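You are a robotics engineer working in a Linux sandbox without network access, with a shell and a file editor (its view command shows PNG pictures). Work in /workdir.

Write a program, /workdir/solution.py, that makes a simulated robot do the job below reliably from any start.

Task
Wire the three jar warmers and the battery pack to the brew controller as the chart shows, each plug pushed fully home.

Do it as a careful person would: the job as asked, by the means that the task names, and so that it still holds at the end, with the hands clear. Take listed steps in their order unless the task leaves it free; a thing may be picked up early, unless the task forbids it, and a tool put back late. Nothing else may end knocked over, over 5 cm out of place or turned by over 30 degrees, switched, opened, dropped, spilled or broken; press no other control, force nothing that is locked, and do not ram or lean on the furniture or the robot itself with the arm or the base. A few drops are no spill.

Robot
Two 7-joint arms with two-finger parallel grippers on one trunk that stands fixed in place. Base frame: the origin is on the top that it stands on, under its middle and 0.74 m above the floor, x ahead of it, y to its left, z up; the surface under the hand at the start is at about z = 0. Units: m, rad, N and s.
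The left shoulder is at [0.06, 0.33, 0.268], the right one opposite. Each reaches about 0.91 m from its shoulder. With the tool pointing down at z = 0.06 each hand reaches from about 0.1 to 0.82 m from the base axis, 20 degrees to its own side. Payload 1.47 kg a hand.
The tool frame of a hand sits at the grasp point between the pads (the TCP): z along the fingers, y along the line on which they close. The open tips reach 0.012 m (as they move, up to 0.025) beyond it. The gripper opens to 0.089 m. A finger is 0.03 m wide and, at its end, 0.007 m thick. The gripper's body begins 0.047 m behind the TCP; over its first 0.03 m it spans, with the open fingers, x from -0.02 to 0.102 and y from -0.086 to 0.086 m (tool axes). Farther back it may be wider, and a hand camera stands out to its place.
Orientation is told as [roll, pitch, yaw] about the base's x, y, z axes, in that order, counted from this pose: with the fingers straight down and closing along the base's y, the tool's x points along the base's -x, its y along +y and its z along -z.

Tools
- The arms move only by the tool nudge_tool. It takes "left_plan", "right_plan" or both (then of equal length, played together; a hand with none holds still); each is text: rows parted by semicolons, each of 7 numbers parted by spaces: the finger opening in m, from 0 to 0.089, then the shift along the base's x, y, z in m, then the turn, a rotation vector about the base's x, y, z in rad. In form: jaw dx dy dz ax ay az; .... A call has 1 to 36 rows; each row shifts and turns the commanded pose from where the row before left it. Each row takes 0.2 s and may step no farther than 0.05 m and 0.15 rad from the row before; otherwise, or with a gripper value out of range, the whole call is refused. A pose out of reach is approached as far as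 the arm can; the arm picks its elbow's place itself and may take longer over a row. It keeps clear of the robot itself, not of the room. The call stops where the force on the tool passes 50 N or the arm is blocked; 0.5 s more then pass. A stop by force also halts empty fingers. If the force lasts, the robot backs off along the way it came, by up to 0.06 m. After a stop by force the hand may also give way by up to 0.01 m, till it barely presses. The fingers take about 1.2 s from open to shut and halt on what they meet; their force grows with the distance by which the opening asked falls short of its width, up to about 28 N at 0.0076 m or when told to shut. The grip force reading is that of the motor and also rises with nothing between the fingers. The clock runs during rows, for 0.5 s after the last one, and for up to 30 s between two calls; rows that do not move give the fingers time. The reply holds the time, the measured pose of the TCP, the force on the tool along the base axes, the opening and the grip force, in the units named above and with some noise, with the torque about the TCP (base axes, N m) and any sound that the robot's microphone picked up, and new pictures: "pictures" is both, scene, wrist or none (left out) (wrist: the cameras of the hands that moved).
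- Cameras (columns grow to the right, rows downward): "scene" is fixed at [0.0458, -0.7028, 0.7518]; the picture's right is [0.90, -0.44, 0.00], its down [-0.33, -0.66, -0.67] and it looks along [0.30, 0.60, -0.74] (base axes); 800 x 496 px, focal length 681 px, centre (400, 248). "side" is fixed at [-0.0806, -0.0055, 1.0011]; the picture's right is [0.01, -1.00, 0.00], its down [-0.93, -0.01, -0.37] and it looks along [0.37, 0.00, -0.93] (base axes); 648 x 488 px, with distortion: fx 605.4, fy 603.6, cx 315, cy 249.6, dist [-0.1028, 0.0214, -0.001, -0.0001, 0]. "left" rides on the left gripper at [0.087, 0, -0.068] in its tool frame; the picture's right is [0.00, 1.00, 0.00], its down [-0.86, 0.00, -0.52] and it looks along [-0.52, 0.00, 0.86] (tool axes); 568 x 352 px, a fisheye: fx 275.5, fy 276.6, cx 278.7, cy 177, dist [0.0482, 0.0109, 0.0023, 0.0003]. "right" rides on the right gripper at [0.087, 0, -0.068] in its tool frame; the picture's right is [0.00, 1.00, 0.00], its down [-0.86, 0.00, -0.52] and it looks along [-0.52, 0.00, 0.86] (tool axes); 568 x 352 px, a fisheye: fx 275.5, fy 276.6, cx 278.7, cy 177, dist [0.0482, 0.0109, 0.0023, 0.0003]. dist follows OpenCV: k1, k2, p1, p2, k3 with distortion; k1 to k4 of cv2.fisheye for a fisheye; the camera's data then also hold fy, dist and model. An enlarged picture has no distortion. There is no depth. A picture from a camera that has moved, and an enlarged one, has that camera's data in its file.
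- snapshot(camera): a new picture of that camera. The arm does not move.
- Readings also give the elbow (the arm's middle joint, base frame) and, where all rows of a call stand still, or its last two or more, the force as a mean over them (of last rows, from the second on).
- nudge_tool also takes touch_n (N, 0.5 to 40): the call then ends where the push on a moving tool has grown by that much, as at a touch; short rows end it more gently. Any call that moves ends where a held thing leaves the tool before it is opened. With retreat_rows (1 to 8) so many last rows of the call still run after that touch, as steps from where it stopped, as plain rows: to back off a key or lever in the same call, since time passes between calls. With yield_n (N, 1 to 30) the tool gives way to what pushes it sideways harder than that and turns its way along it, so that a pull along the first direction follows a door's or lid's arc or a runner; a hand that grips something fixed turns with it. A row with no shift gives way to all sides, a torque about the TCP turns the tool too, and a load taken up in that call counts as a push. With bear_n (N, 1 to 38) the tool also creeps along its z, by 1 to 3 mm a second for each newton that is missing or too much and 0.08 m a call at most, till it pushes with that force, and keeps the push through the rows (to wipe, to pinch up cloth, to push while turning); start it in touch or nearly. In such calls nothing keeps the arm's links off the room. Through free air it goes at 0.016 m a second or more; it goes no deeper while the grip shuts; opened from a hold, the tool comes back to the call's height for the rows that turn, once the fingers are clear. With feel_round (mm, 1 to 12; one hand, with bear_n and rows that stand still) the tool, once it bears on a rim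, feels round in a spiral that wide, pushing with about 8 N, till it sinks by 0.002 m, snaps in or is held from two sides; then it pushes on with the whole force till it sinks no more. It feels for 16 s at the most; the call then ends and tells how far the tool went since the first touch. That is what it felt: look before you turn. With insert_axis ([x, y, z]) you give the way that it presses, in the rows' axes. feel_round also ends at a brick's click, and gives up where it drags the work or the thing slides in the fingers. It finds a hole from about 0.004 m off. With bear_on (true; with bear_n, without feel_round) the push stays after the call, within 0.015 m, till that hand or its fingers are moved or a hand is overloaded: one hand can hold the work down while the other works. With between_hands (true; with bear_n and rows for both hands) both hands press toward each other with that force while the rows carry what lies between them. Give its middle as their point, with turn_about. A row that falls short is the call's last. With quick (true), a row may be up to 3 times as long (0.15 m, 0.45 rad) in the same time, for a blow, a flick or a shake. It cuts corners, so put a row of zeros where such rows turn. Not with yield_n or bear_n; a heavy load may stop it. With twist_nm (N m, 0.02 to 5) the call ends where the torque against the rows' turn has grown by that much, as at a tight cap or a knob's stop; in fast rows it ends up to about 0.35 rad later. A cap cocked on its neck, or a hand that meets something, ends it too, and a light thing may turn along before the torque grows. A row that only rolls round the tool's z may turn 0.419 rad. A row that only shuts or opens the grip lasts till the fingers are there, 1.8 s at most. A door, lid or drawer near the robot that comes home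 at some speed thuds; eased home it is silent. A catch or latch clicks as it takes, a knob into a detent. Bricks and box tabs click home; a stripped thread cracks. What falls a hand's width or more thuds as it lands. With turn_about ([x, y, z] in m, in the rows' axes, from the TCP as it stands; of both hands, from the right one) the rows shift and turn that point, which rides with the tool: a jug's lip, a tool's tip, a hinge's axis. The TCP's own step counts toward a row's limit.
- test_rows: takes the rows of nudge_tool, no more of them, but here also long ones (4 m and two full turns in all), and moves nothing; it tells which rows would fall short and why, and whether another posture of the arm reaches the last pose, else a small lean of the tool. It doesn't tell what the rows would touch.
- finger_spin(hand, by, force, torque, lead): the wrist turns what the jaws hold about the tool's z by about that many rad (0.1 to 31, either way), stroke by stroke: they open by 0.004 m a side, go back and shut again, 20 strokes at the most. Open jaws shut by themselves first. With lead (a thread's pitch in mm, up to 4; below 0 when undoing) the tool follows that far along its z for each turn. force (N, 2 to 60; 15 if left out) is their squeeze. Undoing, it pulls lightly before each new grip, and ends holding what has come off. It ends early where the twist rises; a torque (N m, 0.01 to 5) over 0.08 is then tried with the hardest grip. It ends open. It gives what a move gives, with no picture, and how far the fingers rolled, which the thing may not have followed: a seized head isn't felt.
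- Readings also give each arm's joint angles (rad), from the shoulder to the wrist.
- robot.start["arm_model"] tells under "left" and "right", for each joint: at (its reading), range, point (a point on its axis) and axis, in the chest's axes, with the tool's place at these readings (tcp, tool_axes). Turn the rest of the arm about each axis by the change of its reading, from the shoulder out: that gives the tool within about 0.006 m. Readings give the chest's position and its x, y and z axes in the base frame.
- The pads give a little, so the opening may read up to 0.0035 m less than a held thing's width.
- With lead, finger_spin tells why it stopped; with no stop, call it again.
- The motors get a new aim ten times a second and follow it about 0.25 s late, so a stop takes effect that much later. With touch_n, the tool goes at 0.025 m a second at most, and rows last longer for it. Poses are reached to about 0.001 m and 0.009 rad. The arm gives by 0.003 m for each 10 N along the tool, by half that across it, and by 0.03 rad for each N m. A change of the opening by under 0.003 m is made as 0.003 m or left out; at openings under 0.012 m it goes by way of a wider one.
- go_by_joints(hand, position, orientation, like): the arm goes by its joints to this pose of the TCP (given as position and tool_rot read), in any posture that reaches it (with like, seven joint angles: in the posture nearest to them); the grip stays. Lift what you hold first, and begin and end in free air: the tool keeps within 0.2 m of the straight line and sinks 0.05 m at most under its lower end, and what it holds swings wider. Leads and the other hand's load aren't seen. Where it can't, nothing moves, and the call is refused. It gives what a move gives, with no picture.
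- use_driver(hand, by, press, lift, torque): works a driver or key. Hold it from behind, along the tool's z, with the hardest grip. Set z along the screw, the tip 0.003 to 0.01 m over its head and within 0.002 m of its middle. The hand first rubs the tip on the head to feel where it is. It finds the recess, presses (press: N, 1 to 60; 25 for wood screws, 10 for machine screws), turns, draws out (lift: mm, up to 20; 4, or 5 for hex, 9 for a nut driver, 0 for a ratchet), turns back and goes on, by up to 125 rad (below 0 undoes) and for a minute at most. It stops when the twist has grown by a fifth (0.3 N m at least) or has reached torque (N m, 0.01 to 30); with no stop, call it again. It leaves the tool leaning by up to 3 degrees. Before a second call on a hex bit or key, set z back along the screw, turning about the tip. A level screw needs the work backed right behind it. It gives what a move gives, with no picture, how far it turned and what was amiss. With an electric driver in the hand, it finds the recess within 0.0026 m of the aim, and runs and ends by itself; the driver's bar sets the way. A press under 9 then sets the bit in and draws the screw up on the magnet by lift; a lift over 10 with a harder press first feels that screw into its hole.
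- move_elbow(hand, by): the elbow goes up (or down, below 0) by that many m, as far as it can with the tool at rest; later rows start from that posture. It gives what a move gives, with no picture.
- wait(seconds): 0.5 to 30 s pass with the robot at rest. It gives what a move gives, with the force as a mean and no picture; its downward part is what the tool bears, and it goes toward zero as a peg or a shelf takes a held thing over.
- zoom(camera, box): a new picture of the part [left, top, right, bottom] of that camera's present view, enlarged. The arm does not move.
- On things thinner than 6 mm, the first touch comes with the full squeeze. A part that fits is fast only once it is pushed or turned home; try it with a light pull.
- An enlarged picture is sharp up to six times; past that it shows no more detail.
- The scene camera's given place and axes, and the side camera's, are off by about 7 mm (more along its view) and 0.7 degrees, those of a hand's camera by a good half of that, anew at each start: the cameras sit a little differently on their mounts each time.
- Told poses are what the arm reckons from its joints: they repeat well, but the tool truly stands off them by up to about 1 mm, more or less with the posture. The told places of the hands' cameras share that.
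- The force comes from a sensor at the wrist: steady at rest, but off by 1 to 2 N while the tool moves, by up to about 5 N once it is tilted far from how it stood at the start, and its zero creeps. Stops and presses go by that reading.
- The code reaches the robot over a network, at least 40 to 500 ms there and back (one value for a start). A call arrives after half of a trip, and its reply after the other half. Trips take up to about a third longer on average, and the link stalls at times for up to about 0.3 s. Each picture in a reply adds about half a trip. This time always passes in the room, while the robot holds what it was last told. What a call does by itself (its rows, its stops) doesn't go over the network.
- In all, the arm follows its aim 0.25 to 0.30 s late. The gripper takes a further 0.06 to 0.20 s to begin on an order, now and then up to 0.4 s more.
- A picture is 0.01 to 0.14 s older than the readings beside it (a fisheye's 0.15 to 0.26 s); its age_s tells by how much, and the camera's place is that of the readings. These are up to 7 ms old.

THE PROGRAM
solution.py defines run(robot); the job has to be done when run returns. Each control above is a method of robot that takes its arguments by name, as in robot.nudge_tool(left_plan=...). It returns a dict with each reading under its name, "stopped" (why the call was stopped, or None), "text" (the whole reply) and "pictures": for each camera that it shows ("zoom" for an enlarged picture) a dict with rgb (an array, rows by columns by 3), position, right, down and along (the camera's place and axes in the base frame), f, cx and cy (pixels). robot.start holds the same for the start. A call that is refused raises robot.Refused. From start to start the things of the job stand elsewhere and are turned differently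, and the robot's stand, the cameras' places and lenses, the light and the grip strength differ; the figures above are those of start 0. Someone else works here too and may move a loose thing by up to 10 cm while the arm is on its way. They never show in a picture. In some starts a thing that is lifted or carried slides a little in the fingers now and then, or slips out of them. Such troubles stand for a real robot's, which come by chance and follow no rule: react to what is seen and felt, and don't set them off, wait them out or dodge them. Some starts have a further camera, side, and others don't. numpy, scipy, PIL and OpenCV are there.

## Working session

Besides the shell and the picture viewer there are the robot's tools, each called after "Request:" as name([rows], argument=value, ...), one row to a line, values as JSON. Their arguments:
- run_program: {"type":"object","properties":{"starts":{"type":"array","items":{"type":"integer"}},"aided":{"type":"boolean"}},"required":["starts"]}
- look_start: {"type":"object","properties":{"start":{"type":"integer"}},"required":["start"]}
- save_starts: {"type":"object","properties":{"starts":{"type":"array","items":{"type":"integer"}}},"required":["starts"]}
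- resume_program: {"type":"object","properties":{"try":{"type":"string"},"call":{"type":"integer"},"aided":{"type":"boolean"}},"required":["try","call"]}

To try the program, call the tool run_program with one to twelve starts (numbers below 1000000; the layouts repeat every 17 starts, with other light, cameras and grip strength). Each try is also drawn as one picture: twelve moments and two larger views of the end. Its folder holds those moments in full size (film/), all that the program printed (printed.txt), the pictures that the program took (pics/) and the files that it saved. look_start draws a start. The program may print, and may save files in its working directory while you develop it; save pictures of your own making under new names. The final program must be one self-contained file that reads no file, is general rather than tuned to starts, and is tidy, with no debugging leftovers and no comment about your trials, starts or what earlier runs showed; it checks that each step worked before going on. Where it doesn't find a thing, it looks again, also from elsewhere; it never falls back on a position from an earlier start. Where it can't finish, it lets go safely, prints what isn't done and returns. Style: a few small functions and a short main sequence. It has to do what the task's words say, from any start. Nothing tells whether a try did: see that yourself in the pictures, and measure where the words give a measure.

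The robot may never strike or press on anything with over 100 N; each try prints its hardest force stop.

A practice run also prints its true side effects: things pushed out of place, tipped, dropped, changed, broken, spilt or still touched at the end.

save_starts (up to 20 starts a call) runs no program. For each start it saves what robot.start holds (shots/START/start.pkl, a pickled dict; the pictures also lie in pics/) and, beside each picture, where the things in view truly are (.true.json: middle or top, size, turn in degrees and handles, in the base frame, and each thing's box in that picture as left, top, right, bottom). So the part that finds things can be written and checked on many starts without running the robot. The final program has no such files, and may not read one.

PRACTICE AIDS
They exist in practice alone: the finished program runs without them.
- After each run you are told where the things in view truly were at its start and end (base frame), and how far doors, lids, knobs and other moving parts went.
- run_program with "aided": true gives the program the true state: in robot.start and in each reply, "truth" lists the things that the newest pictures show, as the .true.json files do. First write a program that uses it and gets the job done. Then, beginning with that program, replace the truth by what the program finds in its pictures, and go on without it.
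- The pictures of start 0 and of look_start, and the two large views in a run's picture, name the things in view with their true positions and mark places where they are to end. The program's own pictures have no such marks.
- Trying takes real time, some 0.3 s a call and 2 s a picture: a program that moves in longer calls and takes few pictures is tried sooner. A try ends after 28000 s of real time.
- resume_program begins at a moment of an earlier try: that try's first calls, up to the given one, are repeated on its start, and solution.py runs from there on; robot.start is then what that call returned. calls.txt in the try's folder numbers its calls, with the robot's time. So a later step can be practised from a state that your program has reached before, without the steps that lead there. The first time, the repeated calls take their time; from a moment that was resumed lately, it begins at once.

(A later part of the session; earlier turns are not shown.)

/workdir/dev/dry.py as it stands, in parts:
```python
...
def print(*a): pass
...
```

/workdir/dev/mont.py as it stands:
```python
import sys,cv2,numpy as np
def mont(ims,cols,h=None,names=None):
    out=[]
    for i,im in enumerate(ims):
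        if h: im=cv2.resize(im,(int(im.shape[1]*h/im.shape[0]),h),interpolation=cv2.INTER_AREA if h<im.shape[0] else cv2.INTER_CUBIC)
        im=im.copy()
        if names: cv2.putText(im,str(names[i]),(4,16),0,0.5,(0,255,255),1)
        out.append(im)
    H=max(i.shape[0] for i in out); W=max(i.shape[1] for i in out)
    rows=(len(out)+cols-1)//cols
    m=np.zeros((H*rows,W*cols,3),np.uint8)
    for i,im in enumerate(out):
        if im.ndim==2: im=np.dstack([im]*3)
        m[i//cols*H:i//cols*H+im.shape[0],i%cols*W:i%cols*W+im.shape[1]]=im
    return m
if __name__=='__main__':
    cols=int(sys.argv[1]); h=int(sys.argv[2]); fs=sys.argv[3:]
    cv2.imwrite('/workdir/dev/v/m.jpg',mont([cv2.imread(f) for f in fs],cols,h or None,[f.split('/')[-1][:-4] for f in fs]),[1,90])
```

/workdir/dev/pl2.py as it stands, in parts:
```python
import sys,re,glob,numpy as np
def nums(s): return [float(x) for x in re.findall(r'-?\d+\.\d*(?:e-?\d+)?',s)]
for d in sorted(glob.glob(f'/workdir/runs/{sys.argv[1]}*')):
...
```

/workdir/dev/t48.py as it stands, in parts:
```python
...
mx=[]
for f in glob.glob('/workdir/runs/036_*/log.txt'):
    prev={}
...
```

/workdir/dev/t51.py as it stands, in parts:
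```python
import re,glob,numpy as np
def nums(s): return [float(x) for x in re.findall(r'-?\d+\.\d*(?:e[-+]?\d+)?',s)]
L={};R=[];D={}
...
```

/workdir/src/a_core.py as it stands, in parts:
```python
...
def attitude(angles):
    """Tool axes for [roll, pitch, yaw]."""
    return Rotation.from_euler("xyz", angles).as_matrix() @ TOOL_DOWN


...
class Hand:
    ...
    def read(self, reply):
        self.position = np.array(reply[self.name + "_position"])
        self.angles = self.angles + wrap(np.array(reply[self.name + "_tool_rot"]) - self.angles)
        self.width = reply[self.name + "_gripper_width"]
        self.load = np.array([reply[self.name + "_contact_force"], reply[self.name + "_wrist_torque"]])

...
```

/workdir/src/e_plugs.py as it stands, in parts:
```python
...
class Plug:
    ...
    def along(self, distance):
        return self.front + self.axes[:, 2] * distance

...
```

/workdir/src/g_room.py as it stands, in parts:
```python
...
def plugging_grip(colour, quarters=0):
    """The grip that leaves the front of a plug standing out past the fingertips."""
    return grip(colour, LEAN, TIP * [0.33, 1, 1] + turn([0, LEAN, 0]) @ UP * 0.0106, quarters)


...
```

View /workdir/dev/v/m.jpg

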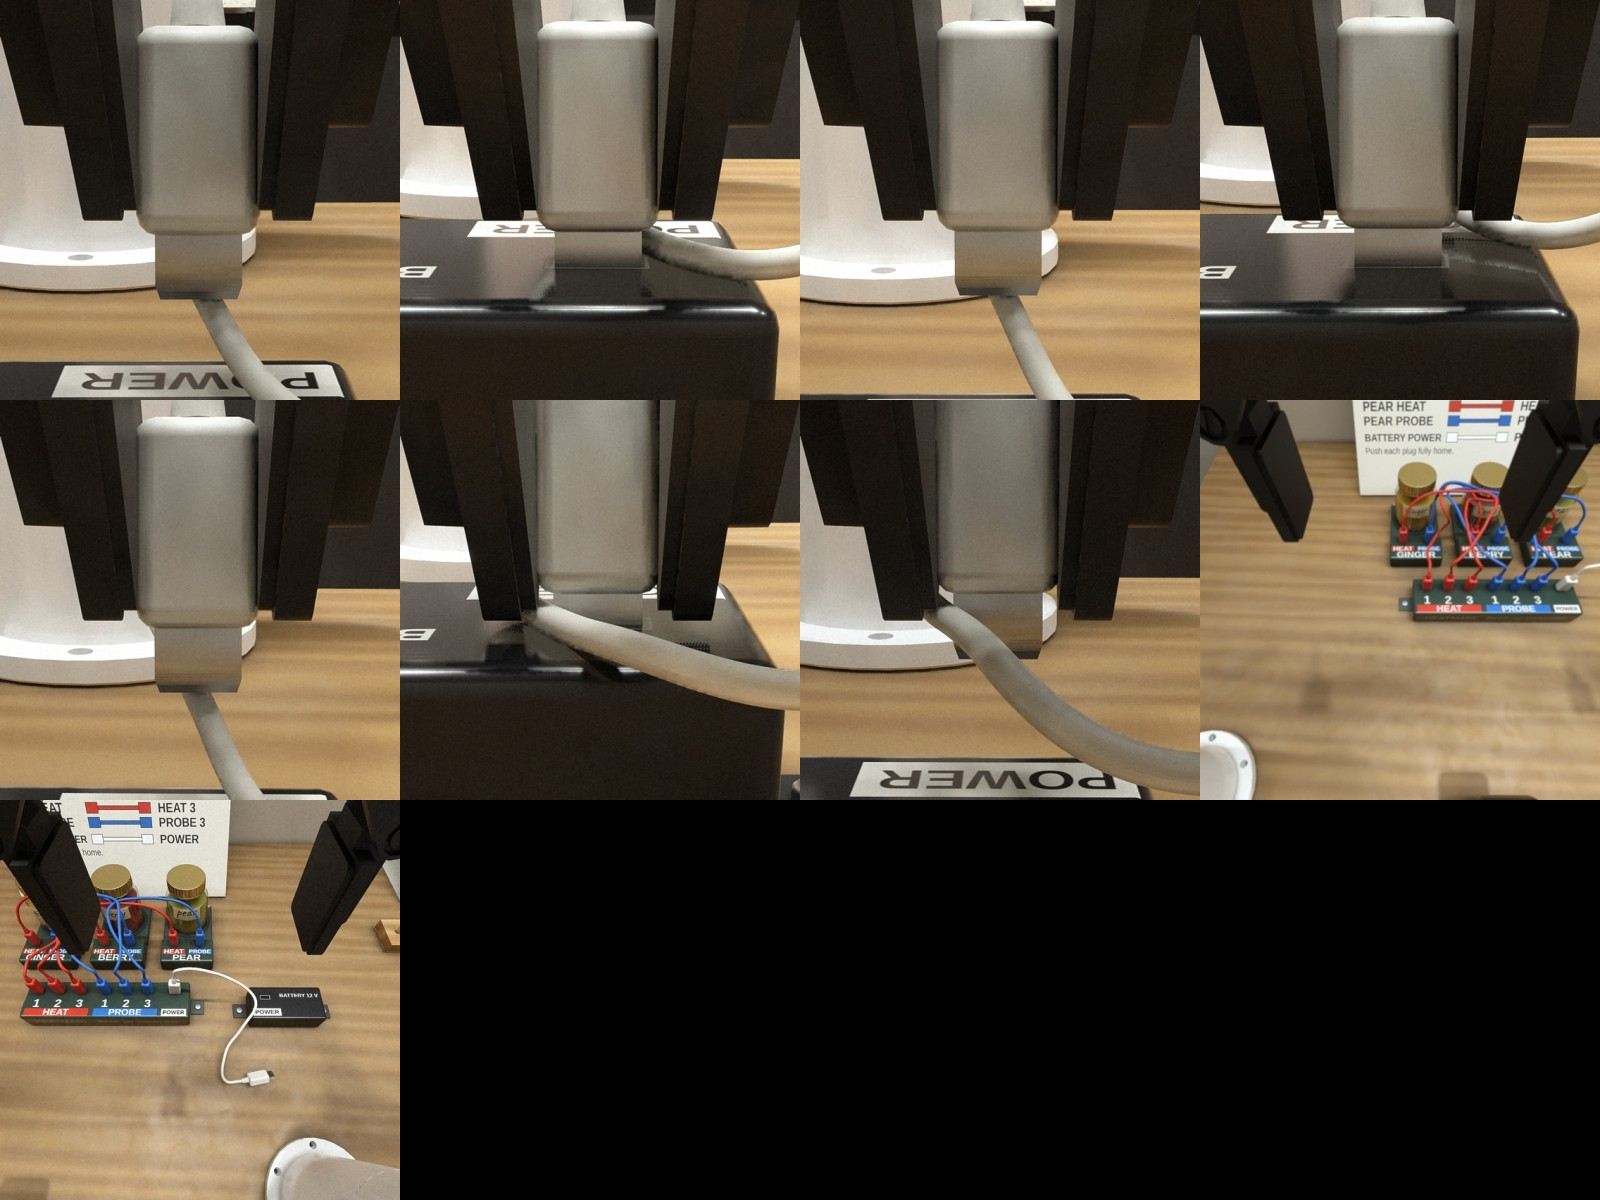

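```bash
cd /workdir/dev; cat > t52.py <<'E'
import re,sys,glob
from off import *
held=plugging_grip('white',0)
def rows(f,who,nth=0):
    L=open(f,errors='ignore').read().split('\n'); idx=[i for i,l in enumerate(L) if l.startswith(f'GRIP hover {who} white')]
    i=idx[nth]; zero=None; out=[]
    def parse(l):
        m=re.search(r" [LR] p(\[.*?\]) r(\[.*?\]) f(\[.*?\]) m(\[.*?\]) w([\d.]+)/([\d.]+)",l); return m and [np.array(eval(x)) for x in m.groups()]
    z=parse(L[i-2])
    for j in range(i,len(L)):
        if L[j].startswith('  eased'): break
        if L[j].startswith('  level'): lev=float(re.findall(r'-?\d+\.\d*',L[j])[2])
        if L[j].startswith('  pushed'):
            k=j-1
            while not parse(L[k]): k-=1
            p,r,fo,m,w,g=parse(L[k]); R=attitude(r); t=R@held.along(0.009); F=fo-z[2]; M=m-z[3]-np.cross(t,F)
            d=lev-float(re.findall(r'-?\d+\.\d*(?:e-?\d+)?',L[j])[2])
            out.append(f"{d*1000:.1f}:{F[2]:.0f}({M[0]:.2f},{M[1]:.2f},{M[2]:.2f}){'*' if 'True' in L[j] else ''}")
    return ' '.join(out).replace('0.','.')+f' grip {g}'
for n in range(3): print('165',rows('/workdir/runs/041_start165/log.txt','right',n))
for f in sorted(glob.glob('/workdir/runs/036_*/log.txt'))[:12]:
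    if '150' in f: continue
    print(f[-11:-8],'R',' '.join(x.split('(')[0]+('*' if '*' in x else '') for x in rows(f,'right').split()),'| L',' '.join(x.split('(')[0]+('*' if '*' in x else '') for x in rows(f,'left').split()))
E
python t52.py
```

```text
165 1.9:0(.07,.02,-.07) 2.3:6(.03,.06,-.02) 2.5:13(.09,.04,-.05) 2.6:23(.08,-.01,-.03) 2.6:28(.13,-.00,-.06) 4.3:27(.06,.05,-.06) 4.8:30(-.00,-.00,-.04) 4.8:31(.04,-.00,-.02) grip 27.7
165 3.4:2(-.01,-.09,.02) 4.5:5(.01,.02,-.01) 5.0:10(-.00,-.07,.01) 5.2:20(.11,-.09,-.02) 5.2:26(.07,-.06,-.00) 5.2:28(.06,-.05,.02) 6.7:29(.01,-.09,-.04) 6.8:30(.02,-.12,-.01) 7.3:30(-.00,-.10,.03) grip 28.3
165 4.8:1(.01,.04,.01) 5.1:6(-.06,-.04,.06) 5.2:16(.04,-.05,-.00) 5.2:22(.05,-.07,.01) 5.2:29(.07,-.05,-.02) 7.4:32(-.00,-.04,-.01) 8.3:33(-.01,-.06,.03) 1.0:33(.03,-.06,.01) 11.8:32(.10,-.07,-.09) 13.0:35(-.00,-.02,-.14) 13.1:36(-.03,-.08,-.10) 13.2:40(-.04,-.09,-.12) grip 27.3
144 R 4.2:1 4.2:7 4.3:16 6.5:15 8.6:17* 8.6:22* 8.9:28* grip 27.9 | L 4.2:0 4.2:5 4.2:11 4.3:15 5.2:16 8.0:14* 8.3:19* 8.6:23* 8.6:25* grip 27.3
145 R 4.4:0 4.3:8 4.4:18 6.6:18 6.8:24 7.4:32 grip 27.8 | L 7.5:0* 7.4:6* 8.4:11* 8.6:15* 8.7:21* 8.7:24* 8.7:25* grip 28.3
146 R 2.5:10 2.6:18 4.6:17 4.7:23 8.7:17* 8.6:25* 8.7:24* 8.8:27* grip 27.9 | L 4.8:1 4.8:8 4.8:13 5.0:16 8.8:11* 9.1:18* 9.2:22* 9.2:24* 9.2:26* grip 28.1
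147 R 5.2:-0 5.1:6 5.1:12 7.9:13* 8.2:19* 8.5:25* grip 28.0 | L 4.0:0 4.0:1 4.0:6 4.1:12 4.5:14 4.6:18 7.8:14* 8.7:17* 8.7:23* 8.8:24* 8.7:25* grip 27.9
152 R 7.1:-0 7.2:7 8.5:11* 8.7:18* 8.8:28* grip 27.7 | L 4.1:13 5.2:14 8.6:11* 9.0:19* 9.0:23* 9.0:25* grip 27.7
153 R 3.5:1 3.6:8 3.9:14 5.2:19 5.3:25 8.4:21* 8.5:27* grip 27.3 | L 4.7:1 4.7:5 4.7:10 7.8:10* 8.9:11* 8.9:16* 9.0:22* 9.1:24* 9.0:25* 9.1:25* 9.1:26* grip 27.8
156 R 4.5:0 4.6:11 5.8:13 8.6:14* 8.9:19* 9.0:27* grip 28.3 | L 3.9:11 3.9:18 5.0:19 5.0:24 9.2:18* 9.2:23* 9.3:27* grip 28.0
157 R 4.0:1 4.0:8 4.4:16 7.2:13 8.9:16* 8.9:25* grip 27.6 | L 3.7:0 3.7:5 3.6:12 4.1:15 4.2:21 8.1:14* 8.5:19* 8.5:24* 8.5:27* grip 27.9
158 R 3.6:0 3.7:7 4.5:15 6.1:16 8.2:18* 8.2:24* 8.6:27* grip 27.1 | L 2.8:0 2.9:5 3.3:9 4.0:13 5.3:17 8.9:11* 9.0:18* 8.9:22* 9.0:24* 9.0:25* grip 27.5
159 R 4.4:-0 4.4:7 4.5:14 7.6:12* 8.1:19* 8.5:25* grip 27.9 | L 4.6:1 4.5:6 4.5:13 5.0:17 9.4:12* 9.4:18* 9.4:22* 9.4:27* grip 27.9
160 R 3.7:1 3.7:8 4.3:17 6.3:16 9.1:16* 9.2:26* grip 28.2 | L 3.6:-1 3.6:5 3.8:12 3.9:16 5.2:18 5.2:23 9.1:19* 9.2:24* 9.1:26* grip 28.2
```

```bash
cd /workdir; cmp solution.py old/final_14a.py && echo same; wc -l solution.py src/*; ls runs | tail
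```

```text
same
  1409 solution.py
   231 src/a_core.py
   111 src/b_calib.py
   112 src/c_devices.py
    64 src/d_chart.py
   122 src/e_plugs.py
    41 src/f_survey.py
   181 src/g_room.py
    98 src/h_pick.py
   127 src/i_hang.py
   274 src/j_plug.py
    81 src/z_main.py
  2851 total
038_start166
038_start167
038_start168
038_start169
038_start170
038_start171
038_start172
039_start165
040_start165
041_start165
```

```bash
cd /workdir; cat src/j_plug.py src/z_main.py
```

```text
# ---------------------------------------------------------------- plugging in

GIVE = 0.0002                         # how far the hand is moved to shed a newton of load
FIRM = 25                             # the push that seats a plug once it has snapped in


def tip(hand):
    """Where the tip of a held plug is."""
    return hand.held.carried(hand.position, attitude(hand.angles)).along(PIN[hand.held.colour])


def tip_at(hand, point, angles):
    """The pose that puts the tip of a held plug at a point."""
    return point - attitude(angles) @ hand.held.along(PIN[hand.held.colour]), angles


def over_socket(step, height):
    position, angles = upright(step.hand.held, step.socket, step.yaw)
    return position + UP * height, angles


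def routes(room, step):
    """Ways for the tip of a plug over the device to its socket, as offsets from it, as far as the hand has room.

    The first slides up under the cords that hang there; the others drag a cord that lies there off to one side."""
    position, angles = over_socket(step, PIN[step.hand.held.colour])
    posts = [post for post in room.posts if np.linalg.norm(post[:2] - step.socket[:2]) > 0.001]

    def free(offset, least=0):
        shifts = np.outer(np.linspace(0, 1, 9), room.devices[0].spot(*offset) - room.devices[0].origin)
        gaps = np.array([clearance((position + shift, angles), posts) for shift in shifts])
        return shifts[max(np.cumprod(gaps >= min(gaps[0], 0.001)).sum() - 1, least)]

    fronts = np.array([(0, -27), (13, -20), (-13, -20), (16, -8), (-16, -8)])
    front = max(fronts, key=lambda offset: np.linalg.norm(free(offset)))
    start, over = free(front, 4), UP * 0.016
    sweeps = [[start, start + over, free(-0.3 * end) + over, free(-0.3 * end), free(end)]
              for end in np.array([(0, -42), (-38, -12), (38, -12)]) if np.linalg.norm(free(end)) > 0.015]
    return [[start, free(-0.3 * front)], *sweeps]


def carry(step, shift):
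    """Bring a plug down beside its socket; if the other hand holds the other end, it keeps the cord above."""
    hand, holder, swing = step.hand, step.hand.other, min(abs(step.yaw), 0.5)
    position, angles = over_socket(step, PIN[hand.held.colour] + 0.012)
    if holder.held:
        above = step.socket + [0.05, (0.04 + 0.02 * swing) * holder.side, -0.05 - 0.015 * swing]
        for height in (0.155, 0):
            move([(hand, position + shift + UP * height, angles, None), (holder, *holding(holder, above + UP * height), None)],
                 seconds=3)
    else:
        aside = hand.side * (step.socket[1] * hand.side < -0.15)      # keeps the wrist off the other shoulder
        hand.go(position + shift + [0, 0.03 * aside, 0.085], angles, seconds=4)
        hand.go(position + shift + [0, 0.018 * aside, 0.045], angles, seconds=1.2, touch_n=15)
        hand.go(position + shift, angles, seconds=1.2)


def touch_down(hand, point, angles):
    """Lower the tip of a held plug slowly toward a point, until it meets something."""
    return hand.go(*tip_at(hand, point, angles), seconds=(tip(hand) - point)[2] / 0.006, touch_n=7)


def feel_level(hand, socket, offset, angles):
    """The height of a held plug's tip on the device beside a socket.

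    A high touch may have been on a cord, so it is repeated nearer to the socket."""
    touch_down(hand, socket + offset - UP * 0.009, angles)
    if tip(hand)[2] > socket[2] + 0.001:
        print('  high', tip(hand) - HOME[0])
        hand.go(*tip_at(hand, tip(hand) - 0.4 * offset + UP * 0.0027, angles), seconds=0.8, touch_n=15)
        touch_down(hand, socket + 0.6 * offset - UP * 0.009, angles)
    return tip(hand)[2]


def find_hole(hand, hole, route, angles, reach):
    """Follow a route just above the device to a socket and feel for that; returns whether the plug snapped in."""
    for offset in (*route, 0):
        hand.go(*tip_at(hand, hole + offset + UP * 0.0027, angles), seconds=0.8, touch_n=15)
    reply = touch_down(hand, hole - UP * (PIN[hand.held.colour] + 0.002), angles)
    print('  touched', tip(hand) - HOME[0])
    if tip(hand)[2] > hole[2] - 0.0025:
        reply = hand.go(seconds=1, bear_n=12, feel_round=reach, insert_axis=[0, 0, -1])
        print('  felt', tip(hand) - HOME[0], hand.angles, bool(reply["stopped"]))
        if "snap" not in reply["text"]:
            reply = hand.go(*tip_at(hand, tip(hand), angles), seconds=1, touch_n=25)
    return "snap" in reply["text"]


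def push(hand, zero, limit, snapped):
    """Push a plug down in short steps, giving way to side loads and to its slant; returns whether it has snapped in.

    As a round pin snaps in it has to run on for a good millimetre, which it cannot do with a cord caught under its plug.
    The flat blade only snaps at the very end of its way."""
    before = np.inf
    for _ in range(18):
        force, torque = hand.load - zero
        slant = (torque - np.cross(tip(hand) - hand.position, force)) @ attitude(hand.angles)[:, 1]
        print('  pushed', tip(hand) - HOME[0], force, slant, hand.angles[1], snapped)
        swing = np.clip(0.2 * (slant - np.clip(slant, -0.07, 0.07)), -0.025, 0.025)
        swing *= not snapped and abs(hand.angles[1] + swing + LEAN) < 0.17
        missing = (FIRM if snapped else limit) - force[2]
        if missing < 0 and abs(swing) < 0.008:
            break
        shift = force * [GIVE, GIVE, 0] - UP * min(0.0008 * (missing > 0) + missing * GIVE, 0.0025)
        before = before if snapped else tip(hand)[2]
        snapped |= "snap" in hand.go(*tip_at(hand, tip(hand) + shift, hand.angles + [0, swing, 0]), seconds=0.4)["text"]
    print('  ran on', (before - tip(hand)[2]) * 1000)
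    return snapped and (hand.held.colour == "white" or before - tip(hand)[2] > 0.0011)


def ease(hand, zero):
    """Take the load off a plug without pulling at it; returns whether it stays down."""
    lowest = tip(hand)[2]
    for _ in range(8):
        load = (hand.load - zero)[0] - UP
        if np.linalg.norm(load) > 3:
            hand.go(hand.position + load * GIVE * 0.75, touch_n=40)
    print('  eased', tip(hand) - HOME[0], (hand.load - zero)[0], (tip(hand)[2] - lowest) * 1000)
    return tip(hand)[2] - lowest < 0.00065


HOME = [0]


def press_home(room, step):
    """Bring a held plug to its socket, feel it in and push it home; after a miss it comes in another way."""
    hand, pin, ways = step.hand, PIN[step.hand.held.colour], routes(room, step)
    hole, beside, angles = step.socket.copy(), step.socket + ways[0][0], over_socket(step, 0)[1]
    HOME[0] = step.socket
    carry(step, ways[0][0])
    for attempt in range(6):
        hand.go(*tip_at(hand, np.append(beside[:2], tip(hand)[2]), angles), seconds=1)
        note_grip(hand, 'hover', beside)
        zero = hand.load
        hole[2] = feel_level(hand, step.socket, ways[0][0], angles)
        print('  level', tip(hand) - HOME[0])
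        if hole[2] < beside[2] - 0.005:                       # the plug sits too deep in the fingers
            break
        snapped = find_hole(hand, hole, ways[attempt % len(ways)], angles, min(6 + 2 * attempt, 12))
        depth = hole[2] - tip(hand)[2]
        if depth > pin - 0.0005 and not snapped:              # the pin has gone over the back edge
            hole -= heading(room.devices[0].facing) * 0.008
        elif depth > 0.0015:
            snapped = push(hand, zero, 30 if attempt < 2 else 37, snapped)
            if ease(hand, zero) and snapped and hole[2] - tip(hand)[2] > pin - 0.0008:
                note_grip(hand, 'pressed', step.socket)
                return hand.held, hand.position, hand.angles
            note_grip(hand, 'jammed', step.socket)
            hole, angles[1] = tip(hand), hand.angles[1]
        hand.go(hand.position + UP * (pin + 0.015), seconds=2, touch_n=40)
    move([(each, each.position + UP * 0.12, None, None) for each in room.hands if each.held], touch_n=10)
    hand.held = None
    room.jams += 1
    raise (Trouble if room.jams < 8 else Stuck)("a plug would not go home")


def unplug(hand, held, position, angles):
    """Take a plug out again, in the grip in which it went in."""
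    hand.go(position + UP * 0.22, angles, BODY[held.colour][held.quarters()] + 0.01)
    hand.go(position + UP * 0.05, angles, seconds=2)
    hand.go(position, angles, seconds=2, touch_n=10)
    hand.grip(held)
    hand.go(position + UP * 0.04, angles, seconds=3, touch_n=40)


# ---------------------------------------------------------------- one lead

def ready(hand):
    """Whether a hand holds its plug in the grip for plugging in."""
    return hand.held.axes[2, 2] > np.cos(LEAN) - 0.01


def get_ready(steps):
    """Give each hand a plug in the grip for plugging in, with the first one below.

    Changing places twists the cord, so the plug that comes down is let go and caught anew; only a hand that
    has to be turned right round keeps it, since it cannot pass under the other one."""
    first = steps[0]
    while True:
        lower, upper = sorted(steps, key=lambda step: step.hand.position[2] if step.hand.held else 0)
        if not lower.hand.held:
            hoist(upper.hand)
            catch(lower.hand, lower.quarters)
        elif not ready(lower.hand):
            let_go(lower.hand)
        elif ready(upper.hand) and lower is first and abs(lower.hand.angles[2] - first.yaw) < 2:
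            return
        elif ready(upper.hand) and upper is first and abs(first.yaw) > 2:
            change_places(lower.hand, first.yaw)
        else:
            change_places(lower.hand, 0)
            let_go(upper.hand)


def get_clear(room):
    """Take the empty hands to their waiting places, and a held plug up from the devices."""
    for hand in sorted(room.hands, key=lambda hand: (bool(hand.held), -hand.position[2])):
        if not hand.held and np.linalg.norm(hand.position - waiting(hand)[0]) > 0.01:
            let_go(hand)
            withdraw(room, hand)
        elif hand.held and hand.position[2] < 0.11:
            hand.go(hand.position + UP * 0.05, seconds=2)


def empty_hands(room):
    """Lay down what the hands hold and take them to their waiting places."""
    lower, upper = sorted(room.hands, key=lambda hand: hand.position[2])
    if upper.held:
        lower.held = None
    get_clear(room)
    for hand in room.hands:
        try:
            if hand.held:
                hoist(hand)
                lay_down(room, hand)
        finally:
            hand.held = None


def connect(room, steps, seated):
    """Plug in what is not yet seated of the lead in hand. A lost second plug is regained by taking the first one out."""
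    if len(seated) == 1 and not steps[1].hand.held:
        unplug(steps[0].hand, *seated[0])
        seated.clear()
    if not seated:
        get_ready(steps)
    for step in steps[len(seated):]:
        seated.append(press_home(room, step))
        room.posts.append(plug_post(step.socket))
        let_go(step.hand)
        if "pop" in withdraw(room, step.hand):
            seated.pop()
            raise Trouble("a plug was pulled out again")


def see_through(room, steps):
    """Connect the lead that a hand holds, going back a stage after each setback."""
    seated = []
    for setbacks in range(10):
        if not seated and (setbacks > 4 or not any(hand.held for hand in room.hands)):
            raise Trouble("the lead has to be taken up anew")
        try:
            if setbacks:
                get_clear(room)
            return connect(room, steps, seated)
        except Trouble as trouble:
            print('TROUBLE', trouble, room.hands[0].robot.n); room.hands[0].robot.snapshot(camera='scene')
    steps[1].hand.held = None
    raise Stuck("a lead could not be plugged in at both ends")


def lay_wire(room, options):
    """Take up a lead and lay the next wire with it. A colour that could not be picked up is put off."""
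    empty_hands(room)
    _, wire, steps = min(options, key=lambda option: option[0] + room.misses[option[1].colour] // 2 * 4)
    room.misses[wire.colour] += 1
    first = steps[0].hand
    pick(room, wire.colour, first, wire.leaning(first, [option[1] for option in options]))
    room.misses[wire.colour] = 0
    print('WIRE',wire.name,[(s.hand.name,round(np.degrees(s.yaw)),s.quarters) for s in steps],'picker',[h.name for h in room.hands if h.held][0],'call',room.hands[0].robot.n)
    see_through(room, steps)
    print(f"The {wire.name} is in at both ends.")
    return wire


class Room:
    """The hands, the devices, the posts that the hands keep clear of, and what has been tried in picking leads up."""

    def __init__(self, hands, devices, posts):
        self.hands, self.devices, self.posts = hands, devices, posts
        self.middle = devices[0].origin[1] - 0.02
        self.tried, self.misses, self.jams = [], dict.fromkeys(BODY, 0), 0


# ---------------------------------------------------------------- the job

def persist(tries, action, *arguments):
    """The result of an action, which is tried anew after each setback."""
    for _ in range(tries):
        try:
            return action(*arguments)
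        except Trouble as trouble:
            print('TROUBLE2', trouble, arguments[0].hands[0].robot.n); arguments[0].hands[0].robot.snapshot(camera='scene')
    raise Stuck("one setback followed another")


def list_wires(controller, battery, asked):
    """The seven wires, each with its two sockets."""
    row = controller.sockets["red", 1] - controller.sockets["white", 0]
    facing = np.arctan2(-row[0], row[1])
    wires = [Wire(f"{colour} lead {n}", colour, (warmer.sockets[colour, 0], controller.sockets[colour, n]), facing)
             for colour, warmer, n in asked]
    return wires + [Wire("power lead", "white", (controller.sockets["white", 0], battery.sockets["white", 0]), facing)]


def look_round(hands):
    """Find the devices and read the chart, from other places if need be."""
    for middle in (-0.07, -0.03, -0.11):
        try:
            move([(hand, np.append(hand.position[:2], 0.37), None, None) for hand in hands])
            for hand in hands:
                hand.rest()
            views = survey(hands, middle)
            controller, battery, *warmers = devices = find_devices(views)
            chart_view, asked = study_chart(hands, views, controller, warmers)
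            hands[0].rest()
            return Room(hands, devices, fixed_posts(warmers, chart_view)), list_wires(controller, battery, asked)
        except Trouble as trouble:
            print(trouble)
    raise Stuck("the devices or the chart could not be made out")


def wire_up(room, wires):
    """Lay the wires in the order that leaves the hands most room; returns those that are done."""
    ranking, done = planner(room.hands, wires, room.posts + [BOOM_MARGIN]), frozenset()
    try:
        while len(done) < len(wires):
            done |= {persist(10, lay_wire, room, ranking(done))}
    except Stuck as reason:
        print(reason)
    return done


def standing(room, wires):
    """With the hands empty and clear: those of the wires whose plugs are both seen to stand in their sockets."""
    empty_hands(room)
    views = look_from(room.hands, room.middle, SURVEY[1:2] + SURVEY[4:5])
    for hand in room.hands:
        hand.rest()

    def seen(socket, colour):
        points = socket + np.outer(np.linspace(0.006, 0.022, 10), UP)[None]
        shares = [np.mean(coloured(view.sample(points), "pale" if colour == "white" else colour) > 0) for view in views]
        print('SEEN', colour, socket, shares)
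        return sum(sorted(shares)[-2:]) > 1.1

    return [wire for wire in wires if all([seen(socket, wire.colour) for socket in wire.sockets])]


def run(robot):
    left, right = Hand(robot, "left"), Hand(robot, "right")
    left.other, right.other = right, left
    missing = ["all leads"]
    try:
        room, wires = look_round([left, right])
        keep('survey',dict(mounts=[h.mount for h in room.hands],gains=[h.gain for h in room.hands],devices=[(d.origin,d.facing,d.sockets) for d in room.devices]))
        done = wire_up(room, wires)
        missing = [wire.name for wire in wires if wire not in done] or ["the last check"]
        done = persist(3, standing, room, done)
        missing = [wire.name for wire in wires if wire not in done]
    except Stuck as reason:
        print(reason)
    print("Not done: " + ", ".join(missing) if missing else "All seven leads are plugged in.")
```

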